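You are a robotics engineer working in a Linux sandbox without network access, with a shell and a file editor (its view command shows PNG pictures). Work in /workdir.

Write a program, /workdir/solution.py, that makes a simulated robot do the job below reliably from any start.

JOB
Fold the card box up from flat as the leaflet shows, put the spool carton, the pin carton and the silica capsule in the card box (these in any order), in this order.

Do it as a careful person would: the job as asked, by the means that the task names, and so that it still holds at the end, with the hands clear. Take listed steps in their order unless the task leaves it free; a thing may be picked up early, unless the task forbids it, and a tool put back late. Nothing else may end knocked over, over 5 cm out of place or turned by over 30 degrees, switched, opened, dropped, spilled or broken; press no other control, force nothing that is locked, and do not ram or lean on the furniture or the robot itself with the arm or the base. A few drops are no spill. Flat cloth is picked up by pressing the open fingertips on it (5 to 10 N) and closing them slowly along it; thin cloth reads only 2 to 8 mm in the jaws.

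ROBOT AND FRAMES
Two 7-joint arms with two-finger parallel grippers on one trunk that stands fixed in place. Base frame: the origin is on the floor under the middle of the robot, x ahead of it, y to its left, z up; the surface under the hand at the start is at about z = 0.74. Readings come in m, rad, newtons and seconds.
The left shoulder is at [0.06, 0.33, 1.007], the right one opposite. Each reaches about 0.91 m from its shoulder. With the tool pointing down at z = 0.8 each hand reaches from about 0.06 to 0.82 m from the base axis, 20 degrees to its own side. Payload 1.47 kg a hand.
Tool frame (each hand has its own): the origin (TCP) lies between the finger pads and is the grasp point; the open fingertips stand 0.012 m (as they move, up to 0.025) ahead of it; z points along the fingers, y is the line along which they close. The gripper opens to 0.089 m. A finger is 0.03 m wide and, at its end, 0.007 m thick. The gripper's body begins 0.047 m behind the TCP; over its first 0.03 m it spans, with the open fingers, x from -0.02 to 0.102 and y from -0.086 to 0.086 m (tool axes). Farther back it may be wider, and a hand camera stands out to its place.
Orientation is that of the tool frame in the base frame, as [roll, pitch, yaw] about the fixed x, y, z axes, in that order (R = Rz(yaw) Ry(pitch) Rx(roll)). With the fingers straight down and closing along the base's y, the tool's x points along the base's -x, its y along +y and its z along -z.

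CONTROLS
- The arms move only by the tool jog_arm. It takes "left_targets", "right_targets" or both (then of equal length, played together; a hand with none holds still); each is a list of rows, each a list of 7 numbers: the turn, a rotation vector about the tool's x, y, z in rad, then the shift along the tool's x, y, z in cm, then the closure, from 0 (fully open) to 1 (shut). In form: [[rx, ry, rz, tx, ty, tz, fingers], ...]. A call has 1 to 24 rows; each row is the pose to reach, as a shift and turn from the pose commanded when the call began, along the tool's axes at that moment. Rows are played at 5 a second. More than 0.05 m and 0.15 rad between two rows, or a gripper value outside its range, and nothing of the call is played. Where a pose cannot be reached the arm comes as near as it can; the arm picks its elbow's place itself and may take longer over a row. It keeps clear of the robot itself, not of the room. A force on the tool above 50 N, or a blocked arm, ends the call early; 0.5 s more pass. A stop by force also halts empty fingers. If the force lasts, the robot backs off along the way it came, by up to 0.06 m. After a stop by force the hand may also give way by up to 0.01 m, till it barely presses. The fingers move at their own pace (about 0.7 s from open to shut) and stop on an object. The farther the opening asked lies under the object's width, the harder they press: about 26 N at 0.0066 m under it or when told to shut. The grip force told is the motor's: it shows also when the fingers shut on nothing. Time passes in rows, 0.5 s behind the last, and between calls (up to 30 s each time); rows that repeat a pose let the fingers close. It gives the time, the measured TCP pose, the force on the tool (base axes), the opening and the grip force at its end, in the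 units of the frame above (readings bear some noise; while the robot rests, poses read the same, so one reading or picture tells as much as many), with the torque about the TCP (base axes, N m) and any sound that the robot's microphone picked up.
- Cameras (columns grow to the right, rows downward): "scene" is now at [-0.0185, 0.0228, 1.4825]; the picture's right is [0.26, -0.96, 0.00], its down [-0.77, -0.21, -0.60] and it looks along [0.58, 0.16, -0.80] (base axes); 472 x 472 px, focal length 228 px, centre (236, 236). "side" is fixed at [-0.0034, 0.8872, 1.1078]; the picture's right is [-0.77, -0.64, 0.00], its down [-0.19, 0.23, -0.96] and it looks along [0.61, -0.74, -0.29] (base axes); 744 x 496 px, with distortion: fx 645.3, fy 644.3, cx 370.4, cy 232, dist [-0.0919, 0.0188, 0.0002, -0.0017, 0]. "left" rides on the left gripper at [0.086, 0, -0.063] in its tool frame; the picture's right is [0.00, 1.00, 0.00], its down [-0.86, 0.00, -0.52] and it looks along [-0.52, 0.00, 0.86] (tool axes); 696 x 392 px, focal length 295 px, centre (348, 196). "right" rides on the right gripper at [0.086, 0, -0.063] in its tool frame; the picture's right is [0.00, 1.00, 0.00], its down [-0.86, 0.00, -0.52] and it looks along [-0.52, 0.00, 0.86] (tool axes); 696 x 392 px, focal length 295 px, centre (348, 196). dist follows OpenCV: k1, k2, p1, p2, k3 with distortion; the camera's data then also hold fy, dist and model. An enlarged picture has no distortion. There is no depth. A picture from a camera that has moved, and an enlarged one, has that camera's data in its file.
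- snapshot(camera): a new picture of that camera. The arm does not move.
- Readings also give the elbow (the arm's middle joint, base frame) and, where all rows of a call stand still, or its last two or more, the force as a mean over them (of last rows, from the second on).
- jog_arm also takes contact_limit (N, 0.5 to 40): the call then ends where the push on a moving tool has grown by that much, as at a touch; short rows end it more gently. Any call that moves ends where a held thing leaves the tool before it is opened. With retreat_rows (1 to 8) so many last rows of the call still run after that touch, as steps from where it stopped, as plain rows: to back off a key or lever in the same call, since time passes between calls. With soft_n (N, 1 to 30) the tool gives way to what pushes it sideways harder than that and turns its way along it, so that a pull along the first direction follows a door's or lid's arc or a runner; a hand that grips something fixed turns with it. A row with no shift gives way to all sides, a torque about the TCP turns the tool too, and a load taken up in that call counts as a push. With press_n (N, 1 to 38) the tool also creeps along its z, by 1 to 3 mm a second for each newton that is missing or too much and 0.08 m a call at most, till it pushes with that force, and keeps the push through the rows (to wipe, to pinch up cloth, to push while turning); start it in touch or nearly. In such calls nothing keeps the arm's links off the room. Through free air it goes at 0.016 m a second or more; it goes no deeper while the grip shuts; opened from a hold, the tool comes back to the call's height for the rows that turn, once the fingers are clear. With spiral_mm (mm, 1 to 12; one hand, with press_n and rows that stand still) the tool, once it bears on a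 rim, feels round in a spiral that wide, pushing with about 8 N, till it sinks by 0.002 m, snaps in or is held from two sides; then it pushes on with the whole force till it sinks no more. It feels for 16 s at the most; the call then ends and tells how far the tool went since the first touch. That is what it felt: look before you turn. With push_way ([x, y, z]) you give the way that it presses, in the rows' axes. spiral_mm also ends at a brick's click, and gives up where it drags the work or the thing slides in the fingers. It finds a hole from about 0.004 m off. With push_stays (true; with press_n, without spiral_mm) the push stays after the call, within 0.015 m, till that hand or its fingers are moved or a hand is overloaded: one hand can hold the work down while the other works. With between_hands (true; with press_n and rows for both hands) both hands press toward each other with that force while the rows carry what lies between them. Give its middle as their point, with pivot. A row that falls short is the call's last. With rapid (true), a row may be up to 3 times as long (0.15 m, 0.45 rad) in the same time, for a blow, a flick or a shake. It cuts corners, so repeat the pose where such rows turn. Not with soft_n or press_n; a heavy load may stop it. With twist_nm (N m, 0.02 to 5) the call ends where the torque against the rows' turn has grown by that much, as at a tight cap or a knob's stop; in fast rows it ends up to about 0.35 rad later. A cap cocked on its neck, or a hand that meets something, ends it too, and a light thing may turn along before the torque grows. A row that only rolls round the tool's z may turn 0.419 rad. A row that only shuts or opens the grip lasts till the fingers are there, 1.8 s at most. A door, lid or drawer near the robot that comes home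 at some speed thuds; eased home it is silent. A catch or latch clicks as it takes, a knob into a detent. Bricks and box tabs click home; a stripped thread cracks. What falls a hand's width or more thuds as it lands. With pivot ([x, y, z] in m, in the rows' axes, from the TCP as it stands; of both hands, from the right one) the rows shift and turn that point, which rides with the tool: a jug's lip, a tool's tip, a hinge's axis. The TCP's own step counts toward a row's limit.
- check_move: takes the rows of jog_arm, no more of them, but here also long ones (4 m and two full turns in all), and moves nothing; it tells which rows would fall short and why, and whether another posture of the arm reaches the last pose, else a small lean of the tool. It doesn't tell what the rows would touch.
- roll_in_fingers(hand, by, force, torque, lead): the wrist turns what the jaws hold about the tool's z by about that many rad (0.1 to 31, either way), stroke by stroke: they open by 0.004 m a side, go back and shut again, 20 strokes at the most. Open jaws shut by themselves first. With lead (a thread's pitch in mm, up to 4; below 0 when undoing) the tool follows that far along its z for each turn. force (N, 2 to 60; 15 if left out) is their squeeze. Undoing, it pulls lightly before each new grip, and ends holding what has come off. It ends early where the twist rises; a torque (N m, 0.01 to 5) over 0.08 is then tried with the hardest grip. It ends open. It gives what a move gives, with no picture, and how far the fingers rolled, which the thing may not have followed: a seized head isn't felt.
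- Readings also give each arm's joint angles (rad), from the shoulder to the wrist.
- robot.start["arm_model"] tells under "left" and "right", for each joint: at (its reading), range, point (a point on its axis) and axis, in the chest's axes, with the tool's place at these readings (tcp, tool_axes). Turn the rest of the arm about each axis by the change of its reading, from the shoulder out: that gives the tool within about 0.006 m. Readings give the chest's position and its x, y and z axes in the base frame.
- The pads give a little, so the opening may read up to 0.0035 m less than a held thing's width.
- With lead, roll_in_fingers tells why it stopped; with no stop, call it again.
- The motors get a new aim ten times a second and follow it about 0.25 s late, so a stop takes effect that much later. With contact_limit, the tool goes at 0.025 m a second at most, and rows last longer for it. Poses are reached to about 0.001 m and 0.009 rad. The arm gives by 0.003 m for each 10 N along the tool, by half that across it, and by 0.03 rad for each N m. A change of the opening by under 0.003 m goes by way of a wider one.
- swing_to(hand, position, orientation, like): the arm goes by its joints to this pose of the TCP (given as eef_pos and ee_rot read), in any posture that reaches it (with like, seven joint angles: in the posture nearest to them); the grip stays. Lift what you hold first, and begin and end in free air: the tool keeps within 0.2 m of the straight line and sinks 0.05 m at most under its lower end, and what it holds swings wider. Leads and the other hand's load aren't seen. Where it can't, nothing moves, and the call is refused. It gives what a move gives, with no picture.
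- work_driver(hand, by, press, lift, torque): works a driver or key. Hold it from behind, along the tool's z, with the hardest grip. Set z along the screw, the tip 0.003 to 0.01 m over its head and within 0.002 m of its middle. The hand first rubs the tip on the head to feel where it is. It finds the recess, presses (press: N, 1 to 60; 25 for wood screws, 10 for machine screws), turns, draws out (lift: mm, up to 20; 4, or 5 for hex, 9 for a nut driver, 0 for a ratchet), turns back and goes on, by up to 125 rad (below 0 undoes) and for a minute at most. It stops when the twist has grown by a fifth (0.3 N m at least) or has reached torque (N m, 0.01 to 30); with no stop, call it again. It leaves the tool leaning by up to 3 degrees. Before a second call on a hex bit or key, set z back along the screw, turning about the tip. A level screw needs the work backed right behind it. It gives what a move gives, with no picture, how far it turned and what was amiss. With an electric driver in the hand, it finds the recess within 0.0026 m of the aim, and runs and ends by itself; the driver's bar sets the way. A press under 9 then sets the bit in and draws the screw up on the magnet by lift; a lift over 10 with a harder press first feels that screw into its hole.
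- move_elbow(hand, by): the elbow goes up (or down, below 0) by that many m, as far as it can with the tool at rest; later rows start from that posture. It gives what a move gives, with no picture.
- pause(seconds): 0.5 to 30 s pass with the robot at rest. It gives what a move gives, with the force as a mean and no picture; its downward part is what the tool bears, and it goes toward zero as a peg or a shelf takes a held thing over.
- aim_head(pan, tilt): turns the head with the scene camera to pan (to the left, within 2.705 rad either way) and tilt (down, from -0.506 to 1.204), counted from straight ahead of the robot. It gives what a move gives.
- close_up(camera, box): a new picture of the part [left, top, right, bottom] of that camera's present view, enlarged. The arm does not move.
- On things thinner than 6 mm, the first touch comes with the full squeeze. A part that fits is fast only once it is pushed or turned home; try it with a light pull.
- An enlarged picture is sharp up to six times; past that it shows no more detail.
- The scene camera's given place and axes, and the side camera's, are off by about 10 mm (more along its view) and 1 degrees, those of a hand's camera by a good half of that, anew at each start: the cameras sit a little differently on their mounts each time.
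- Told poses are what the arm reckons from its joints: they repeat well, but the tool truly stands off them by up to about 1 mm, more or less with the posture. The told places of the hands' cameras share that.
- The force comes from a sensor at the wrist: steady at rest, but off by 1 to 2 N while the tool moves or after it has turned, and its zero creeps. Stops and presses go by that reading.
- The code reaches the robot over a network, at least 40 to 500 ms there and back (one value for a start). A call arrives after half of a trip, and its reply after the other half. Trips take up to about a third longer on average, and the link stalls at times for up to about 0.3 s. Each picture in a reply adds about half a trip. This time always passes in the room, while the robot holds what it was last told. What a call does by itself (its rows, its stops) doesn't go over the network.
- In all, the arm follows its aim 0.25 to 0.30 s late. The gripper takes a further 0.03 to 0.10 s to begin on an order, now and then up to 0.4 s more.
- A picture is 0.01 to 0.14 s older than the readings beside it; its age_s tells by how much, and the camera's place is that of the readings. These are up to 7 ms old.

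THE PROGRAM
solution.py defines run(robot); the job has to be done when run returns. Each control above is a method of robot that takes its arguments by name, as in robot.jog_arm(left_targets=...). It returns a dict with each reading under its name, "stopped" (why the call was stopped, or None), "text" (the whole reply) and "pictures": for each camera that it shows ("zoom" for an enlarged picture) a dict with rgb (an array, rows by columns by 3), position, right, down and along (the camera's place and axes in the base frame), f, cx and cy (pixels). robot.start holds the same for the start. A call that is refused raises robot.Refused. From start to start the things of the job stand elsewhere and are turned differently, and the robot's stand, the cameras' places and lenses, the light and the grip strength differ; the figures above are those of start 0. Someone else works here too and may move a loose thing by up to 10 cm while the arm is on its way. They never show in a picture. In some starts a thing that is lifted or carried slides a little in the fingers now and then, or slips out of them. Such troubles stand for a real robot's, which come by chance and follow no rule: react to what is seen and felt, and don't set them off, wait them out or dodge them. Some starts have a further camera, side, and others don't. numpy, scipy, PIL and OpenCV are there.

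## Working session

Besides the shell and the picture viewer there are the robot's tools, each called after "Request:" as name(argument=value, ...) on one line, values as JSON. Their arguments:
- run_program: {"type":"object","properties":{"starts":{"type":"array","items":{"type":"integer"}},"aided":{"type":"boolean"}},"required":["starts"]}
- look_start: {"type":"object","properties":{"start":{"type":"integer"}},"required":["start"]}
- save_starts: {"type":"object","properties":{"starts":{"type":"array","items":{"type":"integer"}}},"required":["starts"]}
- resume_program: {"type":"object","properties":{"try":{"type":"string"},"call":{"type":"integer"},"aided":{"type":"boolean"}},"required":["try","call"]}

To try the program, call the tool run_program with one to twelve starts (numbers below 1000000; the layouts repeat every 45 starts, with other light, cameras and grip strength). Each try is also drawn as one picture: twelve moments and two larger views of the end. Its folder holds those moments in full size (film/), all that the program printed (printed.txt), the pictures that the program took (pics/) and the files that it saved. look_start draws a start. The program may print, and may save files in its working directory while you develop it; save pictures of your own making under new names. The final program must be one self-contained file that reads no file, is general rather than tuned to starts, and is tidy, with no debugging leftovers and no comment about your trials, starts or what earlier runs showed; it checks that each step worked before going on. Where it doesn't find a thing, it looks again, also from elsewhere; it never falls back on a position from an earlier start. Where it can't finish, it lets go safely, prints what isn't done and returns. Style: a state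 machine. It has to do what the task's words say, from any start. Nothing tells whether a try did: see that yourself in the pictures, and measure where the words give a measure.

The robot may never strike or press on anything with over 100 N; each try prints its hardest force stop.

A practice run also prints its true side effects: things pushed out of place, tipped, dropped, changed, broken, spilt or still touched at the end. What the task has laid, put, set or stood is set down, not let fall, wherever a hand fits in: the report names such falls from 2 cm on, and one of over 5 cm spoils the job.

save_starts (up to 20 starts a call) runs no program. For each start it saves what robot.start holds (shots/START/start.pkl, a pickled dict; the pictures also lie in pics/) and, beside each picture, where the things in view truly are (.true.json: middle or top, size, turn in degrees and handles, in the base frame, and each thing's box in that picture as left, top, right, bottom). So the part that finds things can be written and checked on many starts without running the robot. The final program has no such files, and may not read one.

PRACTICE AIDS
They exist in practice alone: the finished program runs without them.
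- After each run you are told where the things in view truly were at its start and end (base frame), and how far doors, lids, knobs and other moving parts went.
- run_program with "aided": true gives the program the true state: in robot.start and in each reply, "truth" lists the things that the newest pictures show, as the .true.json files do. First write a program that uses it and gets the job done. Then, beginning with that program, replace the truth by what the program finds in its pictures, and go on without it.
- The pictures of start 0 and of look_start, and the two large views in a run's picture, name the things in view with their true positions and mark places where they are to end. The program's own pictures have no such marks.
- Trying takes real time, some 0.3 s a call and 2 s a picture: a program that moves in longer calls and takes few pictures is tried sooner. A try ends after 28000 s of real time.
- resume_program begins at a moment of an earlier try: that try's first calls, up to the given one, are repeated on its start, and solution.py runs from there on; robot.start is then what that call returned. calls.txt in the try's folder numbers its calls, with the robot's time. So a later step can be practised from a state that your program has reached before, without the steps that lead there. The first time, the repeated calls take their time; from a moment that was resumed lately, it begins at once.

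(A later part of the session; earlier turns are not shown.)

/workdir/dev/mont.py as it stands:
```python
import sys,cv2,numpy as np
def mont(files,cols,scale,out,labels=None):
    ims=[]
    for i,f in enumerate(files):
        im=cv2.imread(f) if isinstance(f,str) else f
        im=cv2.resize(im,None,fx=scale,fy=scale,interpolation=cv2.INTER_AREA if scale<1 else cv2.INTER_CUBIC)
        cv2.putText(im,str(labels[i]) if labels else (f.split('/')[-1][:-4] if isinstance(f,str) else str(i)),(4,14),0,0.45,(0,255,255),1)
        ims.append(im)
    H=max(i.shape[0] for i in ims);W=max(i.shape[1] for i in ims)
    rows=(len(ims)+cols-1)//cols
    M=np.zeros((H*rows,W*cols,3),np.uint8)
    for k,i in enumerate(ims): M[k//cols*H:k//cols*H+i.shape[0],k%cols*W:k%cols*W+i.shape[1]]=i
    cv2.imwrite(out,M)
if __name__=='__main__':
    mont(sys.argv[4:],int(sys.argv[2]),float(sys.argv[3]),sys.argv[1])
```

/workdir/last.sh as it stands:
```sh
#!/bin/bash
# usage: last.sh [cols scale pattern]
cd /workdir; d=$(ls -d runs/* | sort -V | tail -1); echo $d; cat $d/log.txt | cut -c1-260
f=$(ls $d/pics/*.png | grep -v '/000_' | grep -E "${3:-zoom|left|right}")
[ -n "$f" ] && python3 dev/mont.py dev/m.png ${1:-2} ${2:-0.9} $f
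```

```bash
cd /workdir; ./last.sh 3 0.8 | grep -v swing
```

```text
runs/017_start1
[0] t=0.0 start: box [0.535, -0.034, 0.741] 91.0 0  FL [0. 0. 0.] FR [0. 0. 0.]
drag [ 0.5349 -0.0337  0.74  ] [-0.0185  0.9998  0.    ]
drag [ 0.5149 -0.012   0.74  ] [0. 1. 0.]
drag [ 0.5131 -0.0037  0.74  ] [0.0006 1.     0.    ]
[18] t=37.9 press L: box [0.515, -0.005, 0.741] 90.0 0  FL [-7.4  4.6 26.1] FR [0.2 0.2 0. ]
[19] t=39.2 under: box [0.515, -0.005, 0.741] 90.0 0  FL [-7.3  4.8 26.5] FR [ 0.  -0.3  0. ]
     q right [ 0.48  0.6   0.38  2.71  0.29 -0.83 -2.57]
[20] t=43.6 over: box [0.519, -0.006, 0.741] 90.0 0 B=129 FL [-1.2  1.4 24.7] FR [-3.3  1.1  3.1]
     q right [-0.51  0.6   1.03  2.28 -0.34  0.36 -2.45]
[22] t=67.1 released: box [0.52, -0.006, 0.741] 90.0 0 B=77 FL [-1.8  1.7 25.5] FR [-0.2  0.3 -0.2]
[28] t=79.1 gripped: box [0.518, -0.005, 0.742] 91.0 0 B=90 FL [ 0.3 -0.6  4.6] FR [ 2.6  3.5 -0.5]
0.0029
[30] t=86.5 turned: box [0.517, -0.007, 0.741] -89.0 0 F=1 B=90 FL [0.5 0.9 2.8] FR [ 2.3  3.4 -0.3]
     q left [ 0.21  0.78  0.48  1.52 -0.41  0.95 -0.75]
[31] t=89.2 let go: box [0.517, -0.007, 0.741] -89.0 0 F=1 B=77 FL [0.8 0.  0.7] FR [ 2.5  3.4 -0.4]
[35] t=101.5 press L: box [0.518, -0.008, 0.741] -89.0 0 F=1 B=77 FL [-8.   5.  26.6] FR [-0.1 -0.1  0.1]
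[36] t=102.9 under: box [0.518, -0.008, 0.741] -89.0 0 F=1 B=77 FL [-7.7  4.6 26.5] FR [-0.1 -0.1  0. ]
     q right [ 0.67  0.56  0.13  2.72  0.1  -0.81 -2.38]
[37] t=107.3 over: box [0.526, -0.009, 0.741] -88.0 0 F=126 B=76 FL [ 0.3  1.5 25.5] FR [-2.5  0.3  4.2]
     q right [-0.64  0.78  1.15  2.24 -0.71  0.47 -2.21]
[39] t=130.8 released: box [0.526, -0.009, 0.741] -88.0 0 F=75 B=76 FL [ 0.7  1.8 25.5] FR [-0.1  0.   0.1]
[42] t=141.3 ear -1: box [0.526, -0.009, 0.741] -88.0 0 F=71 B=76 rf=157 FL [ 0.8  1.4 25.5] FR [3.3 3.8 0.2]
[43] t=145.1   released: box [0.526, -0.009, 0.741] -88.0 0 F=71 B=76 rf=87 FL [ 1.1  1.3 25.7] FR [ 2.2  3.8 -0.5]
[45] t=152.9 ear 1: box [0.526, -0.009, 0.741] -88.0 0 F=71 B=73 rf=87 rb=154 FL [ 0.9  1.5 25.7] FR [ 1.5  3.7 -0.3]
[46] t=155.9   released: box [0.526, -0.009, 0.741] -88.0 0 F=71 B=73 rf=87 rb=82 FL [ 0.8  1.6 25.1] FR [ 2.3  3.5 -0.2]
[52] t=169.3 gripped: box [0.522, -0.007, 0.741] -88.0 0 F=90 B=73 rf=87 rb=82 FL [1.2 0.5 0.6] FR [0.7 2.4 2.9]
0.0029
[55] t=177.7 ear -1: box [0.522, -0.008, 0.741] -88.0 0 F=90 B=73 lf=163 rf=87 rb=82 FL [2.2 0.5 0.6] FR [1.4 1.4 3.6]
[56] t=180.7   released: box [0.522, -0.008, 0.741] -88.0 0 F=90 B=73 lf=89 rf=87 rb=82 FL [1.4 0.3 0.4] FR [1.5 1.6 3.1]
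[58] t=188.5 ear 1: box [0.523, -0.008, 0.741] -88.0 0 F=90 B=74 lf=89 lb=152 rf=87 rb=82 FL [0.4 0.4 1.1] FR [1.7 1.9 3.2]
[59] t=191.5   released: box [0.523, -0.008, 0.741] -88.0 0 F=90 B=73 lf=89 lb=81 rf=87 rb=82 FL [1.4 0.2 0.9] FR [1.8 2.1 3. ]
[61] t=195.3 tilted: box [0.522, -0.009, 0.754] -88.0 5 F=87 B=73 lf=89 lb=81? rf=86 rb=82 RO=4 RT=0 FL [1.2 0.3 0.8] FR [ 1.8  2.6 -0.3]
     q left [-0.18  0.47  0.02  2.17  1.01  0.95 -0.94]
[64] t=200.2 raised: box [0.523, -0.008, 0.742] -88.0 0 F=90 B=73 lf=90 lb=91 rf=86 rb=82 LO=90 LT=11 LI=9 RO=1 RT=0 FL [1.7 2.  0.9] FR [1.9 2.3 2.9]
     q left [ 0.04  0.23  0.18  2.2   1.07  0.84 -0.56]
[65] t=202.9 back: box [0.523, -0.008, 0.741] -88.0 0 F=90 B=73 lf=89 lb=81 rf=86 rb=82 LO=43 LT=1 LI=1 RO=1 RT=0 FL [ 1.2 -0.1  0.6] FR [1.9 2.  3.2]
[68] t=208.7 let go: box [0.523, -0.008, 0.741] -88.0 0 F=76 B=73 lf=89 lb=81 rf=86 rb=82 LO=43 LT=1? LI=1 RO=1 RT=0 FL [1.3 0.2 1.1] FR [ 1.8  2.4 -0.3]
[73] t=220.2 gripped: box [0.523, -0.008, 0.742] -88.0 0 F=90 B=73 lf=89 lb=81 rf=86 rb=82 LO=42 LT=1 LI=1 RT=0 FL [ 0.9 -0.3  2.6] FR [ 2.3  3.8 -0.3]
0.0029
[75] t=224.0 tilted: box [0.523, -0.008, 0.754] -88.0 6 F=86 B=73 lf=89 lb=81 rf=86 rb=82? LO=42 LT=1 LI=1 RT=0 FL [ 0.8 -0.1  1. ] FR [ 2.   3.8 -0.4]
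     q right [-0.22  0.54  0.03  2.05  0.92  1.02 -0.92]
[78] t=229.0 raised: box [0.524, -0.007, 0.742] -88.0 0 F=90 B=73? lf=89 lb=81 rf=90 rb=91 LO=42 LT=1 LI=1 RO=90 RT=11 RI=9 FL [1.1 1.  2.9] FR [ 2.3  2.1 -0.3]
     q right [-0.01  0.27  0.18  2.14  0.99  0.92 -0.58]
[79] t=231.8 roll 150: box [0.523, -0.007, 0.741] -88.0 0 F=90 B=73 lf=89 lb=81 rf=90 rb=97 LO=42 LT=1 LI=1? RO=90 RT=47 RI=14 FL [0.7 1.5 2. ] FR [1.3 2.9 2.1]
[80] t=234.0 roll 180: box [0.524, -0.007, 0.742] -88.0 0 F=90 B=73 lf=89 lb=81 rf=90 rb=96 LO=42 LT=1 LI=1? RO=90 RT=39 RI=54 FL [1.3 0.6 1.9] FR [1.6 1.8 3.5]
[82] t=236.6 roll 210: box [0.524, -0.007, 0.741] -88.0 0 F=90 B=74 lf=89 lb=81 rf=91 rb=92 LO=42 LT=1 LI=1? RO=90 RT=22 RI=93 FL [1.3 1.  1.7] FR [-0.4  2.9 13.9]
[83] t=238.7 roll 240: box [0.524, -0.007, 0.741] -87.0 0 F=90 B=75 lf=89 lb=81 rf=90 rb=90 LO=42 LT=1 LI=1? RO=90 RT=19 RI=107 FL [3.5 0.8 0.4] FR [-9.4  1.8 33.3]
[85] t=241.7 roll 260: box [0.525, -0.007, 0.741] -87.0 0 F=89 B=77 lf=89 lb=81 rf=90 rb=90 LO=42 LT=1 LI=1? RO=90 RT=27 RI=110 FL [3.8 0.3 0.4] FR [-7.6  8.6 33.8]
[86] t=243.1 roll 270: box [0.525, -0.007, 0.741] -87.0 0 F=89 B=78 lf=89 lb=81 rf=90 rb=90 LO=42 LT=1 LI=1? RO=90 RT=33 RI=113 FL [3.  0.3 0.8] FR [-4.3 12.5 27.8]
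[87] t=244.6 squeezed: box [0.525, -0.007, 0.742] -87.0 0 F=89 B=80 lf=89 lb=81 rf=90 rb=90 LO=42 LT=1 LI=1? RO=90 RT=42 RI=115 FL [ 3.4 -1.   0.5] FR [-0.4 10.2 19.5]
0.0256
[88] t=247.8 done: box [0.523, -0.008, 0.742] -88.0 0 F=90 B=77 lf=89 lb=81 rf=87 rb=82 LO=42 LT=1 LI=1? RO=51 RT=23 RI=66 FL [0.5 0.5 2.5] FR [ 2.3  3.6 -0.8]
[91] t=253.2 let go: box [0.524, -0.008, 0.741] -88.0 0 F=76 B=77 lf=89 lb=81 rf=87 rb=82 LO=42 LT=1 LI=1 RO=51 RT=23? RI=66 FL [1.1 0.3 0.8] FR [ 2.3  3.5 -0.2]
[96] t=264.7 gripped: box [0.523, -0.008, 0.741] -88.0 0 F=90 B=77 lf=89 lb=81 rf=87 rb=82 LO=42 LT=1? LI=1 RO=51 RT=23 RI=66 FL [1.3 0.4 0.7] FR [0.2 2.7 2.2]
0.0029
[99] t=273.3 roll 150: box [0.524, -0.009, 0.741] -88.0 0 F=90 B=77? lf=90 lb=96 rf=87 rb=82 LO=90 LT=45 LI=14 RO=50 RT=23 RI=66 FL [2.3 2.  2.3] FR [1.6 1.6 3.2]
[100] t=275.5 roll 180: box [0.524, -0.009, 0.741] -88.0 0 F=90 B=75 lf=90 lb=97 rf=87 rb=82? LO=90 LT=50 LI=41 RO=50 RT=23 RI=66 FL [2.1 2.4 4. ] FR [1.7 0.9 3.2]
[102] t=278.6 roll 210: box [0.524, -0.009, 0.741] -88.0 0 F=90 B=76 lf=90 lb=93 rf=87 rb=82? LO=90 LT=33 LI=86 RO=50 RT=23 RI=66 FL [1.9 0.5 4.9] FR [1.7 0.6 2.9]
[103] t=281.3 roll 240: box [0.524, -0.009, 0.741] -88.0 0 F=90 B=77 lf=90 lb=89 rf=87 rb=82? LO=89 LT=29 LI=106 RO=50 RT=23 RI=66 FL [-4.4  1.4 19.5] FR [3.1 0.4 1.7]
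[105] t=283.4 roll 260: box [0.524, -0.009, 0.741] -89.0 0 F=90 B=79 lf=90 lb=90 rf=87 rb=82? LO=90 LT=34 LI=112 RO=50 RT=23 RI=66 FL [-5.7 -2.6 21.9] FR [3.2 1.1 1.9]
[106] t=284.8 roll 270: box [0.524, -0.009, 0.741] -89.0 0 F=90 B=80 lf=90 lb=90 rf=87 rb=82? LO=90 LT=41 LI=116 RO=50 RT=23 RI=66 FL [-0.6 -5.2 16.5] FR [2.6 1.3 2. ]
[107] t=286.9 squeezed: box [0.524, -0.009, 0.741] -89.0 0 F=90 B=80? lf=90 lb=90 rf=87 rb=82 LO=90 LT=54 LI=118 RO=50 RT=23 RI=66 FL [ 0.   0.1 10.6] FR [2.5 2.  1.7]
0.0152
[108] t=289.7 done: box [0.523, -0.008, 0.741] -88.0 0 F=90 B=80? lf=89 lb=81 rf=87 rb=82 LO=52 LT=28 LI=69 RO=50 RT=23 RI=66 FL [2.  0.4 0.5] FR [1.6 3.3 2.2]
[111] t=295.3 let go: box [0.524, -0.008, 0.741] -88.0 0 F=76 B=77 lf=89 lb=81 rf=87 rb=82 LO=51 LT=28? LI=69 RO=50 RT=23 RI=66 FL [1.8 0.2 0.5] FR [ 2.1  2.7 -0.6]
```

```bash
cd /workdir; cat mk.sh last.sh; cat dev/lib.py; ls runs dev
```

```text
#!/bin/bash
# usage: mk.sh START files...
cd /workdir; s=$1; shift
python3 - $s > /tmp/hdr.py <<'P'
import pickle,sys,numpy as np
st=pickle.load(open(f'shots/{sys.argv[1]}/start.pkl','rb'))
print('MODEL=',{k:st[k] for k in('arm_model','chest position')})
print('CAMS=',{c:{k:np.array(v).tolist() for k,v in p.items() if k!='rgb'} for c,p in st['pictures'].items()})
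P
cat /tmp/hdr.py dev/lib.py "$@" > solution.py
#!/bin/bash
# usage: last.sh [cols scale pattern]
cd /workdir; d=$(ls -d runs/* | sort -V | tail -1); echo $d; cat $d/log.txt | cut -c1-260
f=$(ls $d/pics/*.png | grep -v '/000_' | grep -E "${3:-zoom|left|right}")
[ -n "$f" ] && python3 dev/mont.py dev/m.png ${1:-2} ${2:-0.9} $f
import numpy as np, cv2, time, pickle
from scipy.spatial.transform import Rotation as Rot
LOG=open("log.txt","w")
def log(*a):
    print(*a,file=LOG); LOG.flush()
np.set_printoptions(precision=4,suppress=True,linewidth=200)
UP=np.array([0,0,1.0]); OPEN=0.0888
def unit(v):
    v=np.asarray(v,float); return v/np.linalg.norm(v)
def rot(axis,deg): return Rot.from_rotvec(unit(axis)*np.radians(deg)).as_matrix()
def frame(z,x):
    z=unit(z); x=unit(np.asarray(x,float)-z*np.dot(x,z)); return np.column_stack([x,np.cross(z,x),z])
def tipz(w): return 0.012+np.sqrt(0.055**2-(0.035465-(OPEN-w)/2)**2)-0.042039
class Pose:
    def __init__(s,p,R,w): s.p=np.array(p,float); s.R=np.array(R,float); s.w=float(w)
    def shift(s,d): return Pose(s.p+d,s.R,s.w)
    def grip(s,w): return Pose(s.p,s.R,w)
def at(point,R,w=0.0,off=(0,0,0)):
    """pose with the tool point off (relative to the middle of the tips) at point"""
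    return Pose(np.asarray(point)-R@(np.array(off,float)+[0,0,tipz(w)]),R,w)
SHORT={'card box front wall':'F','card box back wall':'B','card box left front ear':'lf','card box left back ear':'lb','card box right front ear':'rf','card box right back ear':'rb','card box left outer wall':'LO','card box left wall top':'LT','card box left inner wall':'LI','card box right outer wall':'RO','card box right wall top':'RT','card box right inner wall':'RI'}
class Bot:
    def __init__(s,robot):
        s.r=robot; s.last=robot.start; s.T={}; s.note(robot.start)
        if 'left_eef_pos' not in s.last: s.last=robot.pause(seconds=0.5)
        s.cmd={h:s.meas(h) for h in('left','right')}
        for h in s.cmd:
            if s.cmd[h].w<0.002: s.cmd[h].w=0
        s.n=0
    def note(s,r):
        s.seen=set()
        for t in r.get('truth',[]) or []: s.T[t['name']]=t; s.seen.add(t['name'])
        if 'left_eef_pos' in r: s.last=r
        return r
    def meas(s,h):
        r=s.last; return Pose(r[h+'_eef_pos'],Rot.from_euler('xyz',r[h+'_ee_rot']).as_matrix(),r[h+'_grip_width'])
    def force(s,h): return np.array(s.last[h+'_wrist_force'])
    def go(s,left=None,right=None,step=0.03,turn=0.14,**kw):
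        paths={h:(p if isinstance(p,list) else [p]) for h,p in(('left',left),('right',right)) if p is not None}
        n=max(len(p) for p in paths.values())
        rows={h:[] for h in paths}; prev={h:s.cmd[h] for h in paths}
        for i in range(n):
            nxt={h:p[min(i,len(p)-1)] for h,p in paths.items()}
            rv={h:Rot.from_matrix(prev[h].R.T@nxt[h].R).as_rotvec() for h in paths}
            k=max(1,int(np.ceil(max(max(np.linalg.norm(nxt[h].p-prev[h].p)/step,np.linalg.norm(rv[h])/turn) for h in paths)-1e-6)))
            for h in paths:
                a,b=prev[h],nxt[h]
                for j in range(1,k+1):
                    t=j/k; rows[h].append(Pose(a.p+(b.p-a.p)*t,a.R@Rot.from_rotvec(rv[h]*t).as_matrix(),a.w+(b.w-a.w)*t))
            prev=nxt
        N=len(next(iter(rows.values())))
        for i in range(0,N,24):
            args={}
            for h in paths:
                c=s.cmd[h]
                args[h+'_targets']=[[*map(float,Rot.from_matrix(c.R.T@q.R).as_rotvec()),*map(float,c.R.T@(q.p-c.p)*100),float(np.clip(1-q.w/OPEN,0,1))] for q in rows[h][i:i+24]]
            r=s.note(s.r.jog_arm(**args,**kw)); s.n+=1
            extra=[l for l in r['text'].split('\n') if not l.startswith(('left_','right_','chest','head','time')) and 'joints allow' not in l]
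            if extra: log('   !',[e.replace('the force on the tool changed by as much as was asked; the commanded pose now lies on the row\'s line, as far along as the tool got','touch') for e in extra])
            for h in paths:
                s.cmd[h]=rows[h][i:i+24][-1]
                if r['stopped'] or 'press_n' in kw:
                    m=s.meas(h); s.cmd[h]=Pose(m.p,m.R,s.cmd[h].w)
            if 'out of reach' in r['text']: s.state('FAIL'); raise SystemError('reach')
            if r['stopped']: break
        return r
    def swing(s,h,pose,q7=-2.0):
        a=Arm(s.r.start if 'arm_model' in s.r.start else MODEL,h); n=np.nan
        q,e=min((a.ik(pose,[0.5,0,0,2,0,1.2,k],np.array([n,n,0,n,n,n,n])) for k in (-2,0,2)),key=lambda t:t[1])
        r=s.note(s.r.swing_to(hand=h,position=pose.p.tolist(),orientation=Rot.from_matrix(pose.R).as_euler('xyz').tolist(),like=q.tolist())); s.n+=1
        log('swing',h,round(e,3),r[h+'_joint angles'],r['stopped']); s.cmd[h]=Pose(pose.p,pose.R,s.cmd[h].w)
    def state(s,tag=''):
        b=s.T.get('card box',{})
        log(f"[{s.n}] t={s.last['time']:.1f} {tag}: box",b.get('centre'),b.get('yaw'),b.get('tilt'),' '.join(f"{v}={s.T[k]['now']:.0f}{'' if k in s.seen else '?'}" for k,v in SHORT.items() if k in s.T and abs(s.T[k]['now'])>0.4),'FL',s.force('left'),'FR',s.force('right'))
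    def wait(s,t):
        s.n+=1; s.note(s.r.pause(seconds=t))
    def snap(s,cam):
        s.n+=1; r=s.note(s.r.snapshot(camera=cam)); return r['pictures'][cam]
    def zoom(s,cam,box):
        s.n+=1; r=s.note(s.r.close_up(camera=cam,box=[int(b) for b in box])); return r['pictures']['zoom']
    def view(s,cam,point,half=0.12):
        c=CAMS[cam]; d=np.asarray(point)-c['position']; z=d@c['along']
        u=c['cx']+c['f']*(d@c['right'])/z; v=c['cy']+c['f']*(d@c['down'])/z; r=c['f']*half/z
        W,H=(744,496) if cam=='side' else (472,472)
        return s.zoom(cam,[max(0,u-r),max(0,v-r*H/W),min(W,u+r),min(H,v+r*H/W)])
class Box:
    def __init__(s,c,yaw):
        s.c=np.array([c[0],c[1],0.74]); u=np.array([np.cos(yaw),np.sin(yaw),0])
        s.u=u if u[1]>0 else -u      # to the robot's left
        s.v=np.cross(s.u,UP)         # away from the robot
    def L(s,p): d=np.asarray(p)-s.c; return np.array([d@s.u,d@s.v,d[2]])
    def P(s,u,v,z): return s.c+s.u*u+s.v*v+UP*z
def truebox(bot):
    b=bot.T['card box']; yaw=np.radians(b['yaw']); A=[];y=[]
    e=np.array([np.cos(yaw),np.sin(yaw)]); n=np.array([-e[1],e[0]]); c=np.array(b['centre'][:2])
    A+=[[1,0,0],[0,1,0],[0,0,0.057]]; y+=[0,0,0]
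    for k,(a,d) in {'left outer wall':(-.1083,0),'right outer wall':(.1083,0),'front wall':(0,-.0666),'back wall':(0,.0666)}.items():
        if 'card box '+k in bot.seen:
            r=a*e+d*n; y+=list(bot.T['card box '+k]['pivot'][:2]-c-r); A+=[[1,0,-r[1]],[0,1,r[0]]]
    x=np.linalg.lstsq(np.array(A),np.array(y),rcond=None)[0]
    return Box(c+x[:2],yaw+x[2])
def tip(m,off=(0,0,0)): return m.p+m.R@(np.array(off)+[0,0,tipz(m.w)])
class Arm:
    def __init__(s,start,h):
        m=start['arm_model'][h]; s.q0=np.array(m['at']); s.lim=np.array(m['range']); s.pt=np.array(m['point']); s.ax=np.array([unit(a) for a in m['axis']])
        s.tcp=np.array(m['tcp']); s.R0=Rot.from_matrix(np.array(m['tool_axes']).T).as_matrix(); s.o=np.array(start['chest position'])
    def fk(s,q):
        R=np.eye(3); t=s.o.copy(); P=[];A=[]
        Rs=Rot.from_rotvec(s.ax*(np.asarray(q)-s.q0)[:,None]).as_matrix()
        for i in range(7):
            P.append(R@s.pt[i]+t); A.append(R@s.ax[i]); t=t+R@(s.pt[i]-Rs[i]@s.pt[i]); R=R@Rs[i]
        return R@s.tcp+t,R@s.R0,np.array(P),np.array(A)
    def ik(s,pose,q,pref=None,n=60):
        q=np.array(q,float)
        for i in range(n):
            p,R,P,A=s.fk(q); e=np.r_[pose.p-p,0.3*Rot.from_matrix(pose.R@R.T).as_rotvec()]
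            J=np.vstack([np.cross(A,p-P).T,0.3*A.T]); Ji=J.T@np.linalg.inv(J@J.T+1e-4*np.eye(6)); d=Ji@e
            if pref is not None and i<n-10: d+=(np.eye(7)-Ji@J)@(0.3*np.nan_to_num(pref-q))
            q=np.clip(q+d*min(1,0.3/(np.abs(d).max()+1e-9)),s.lim[:,0],s.lim[:,1])
        return q,np.linalg.norm(e)
dev:
e1.py
e2.py
k.py
lib.py
m.png
m2.png
mont.py
rect.py
summ.py
top.py

runs:
004_start0
005_start11
006_start22
007_start22
008_start22
009_start22
010_start22
011_start22
012_start22
013_start1
014_start1
015_start1
016_start22
016_start41
016_start5
017_start1
```

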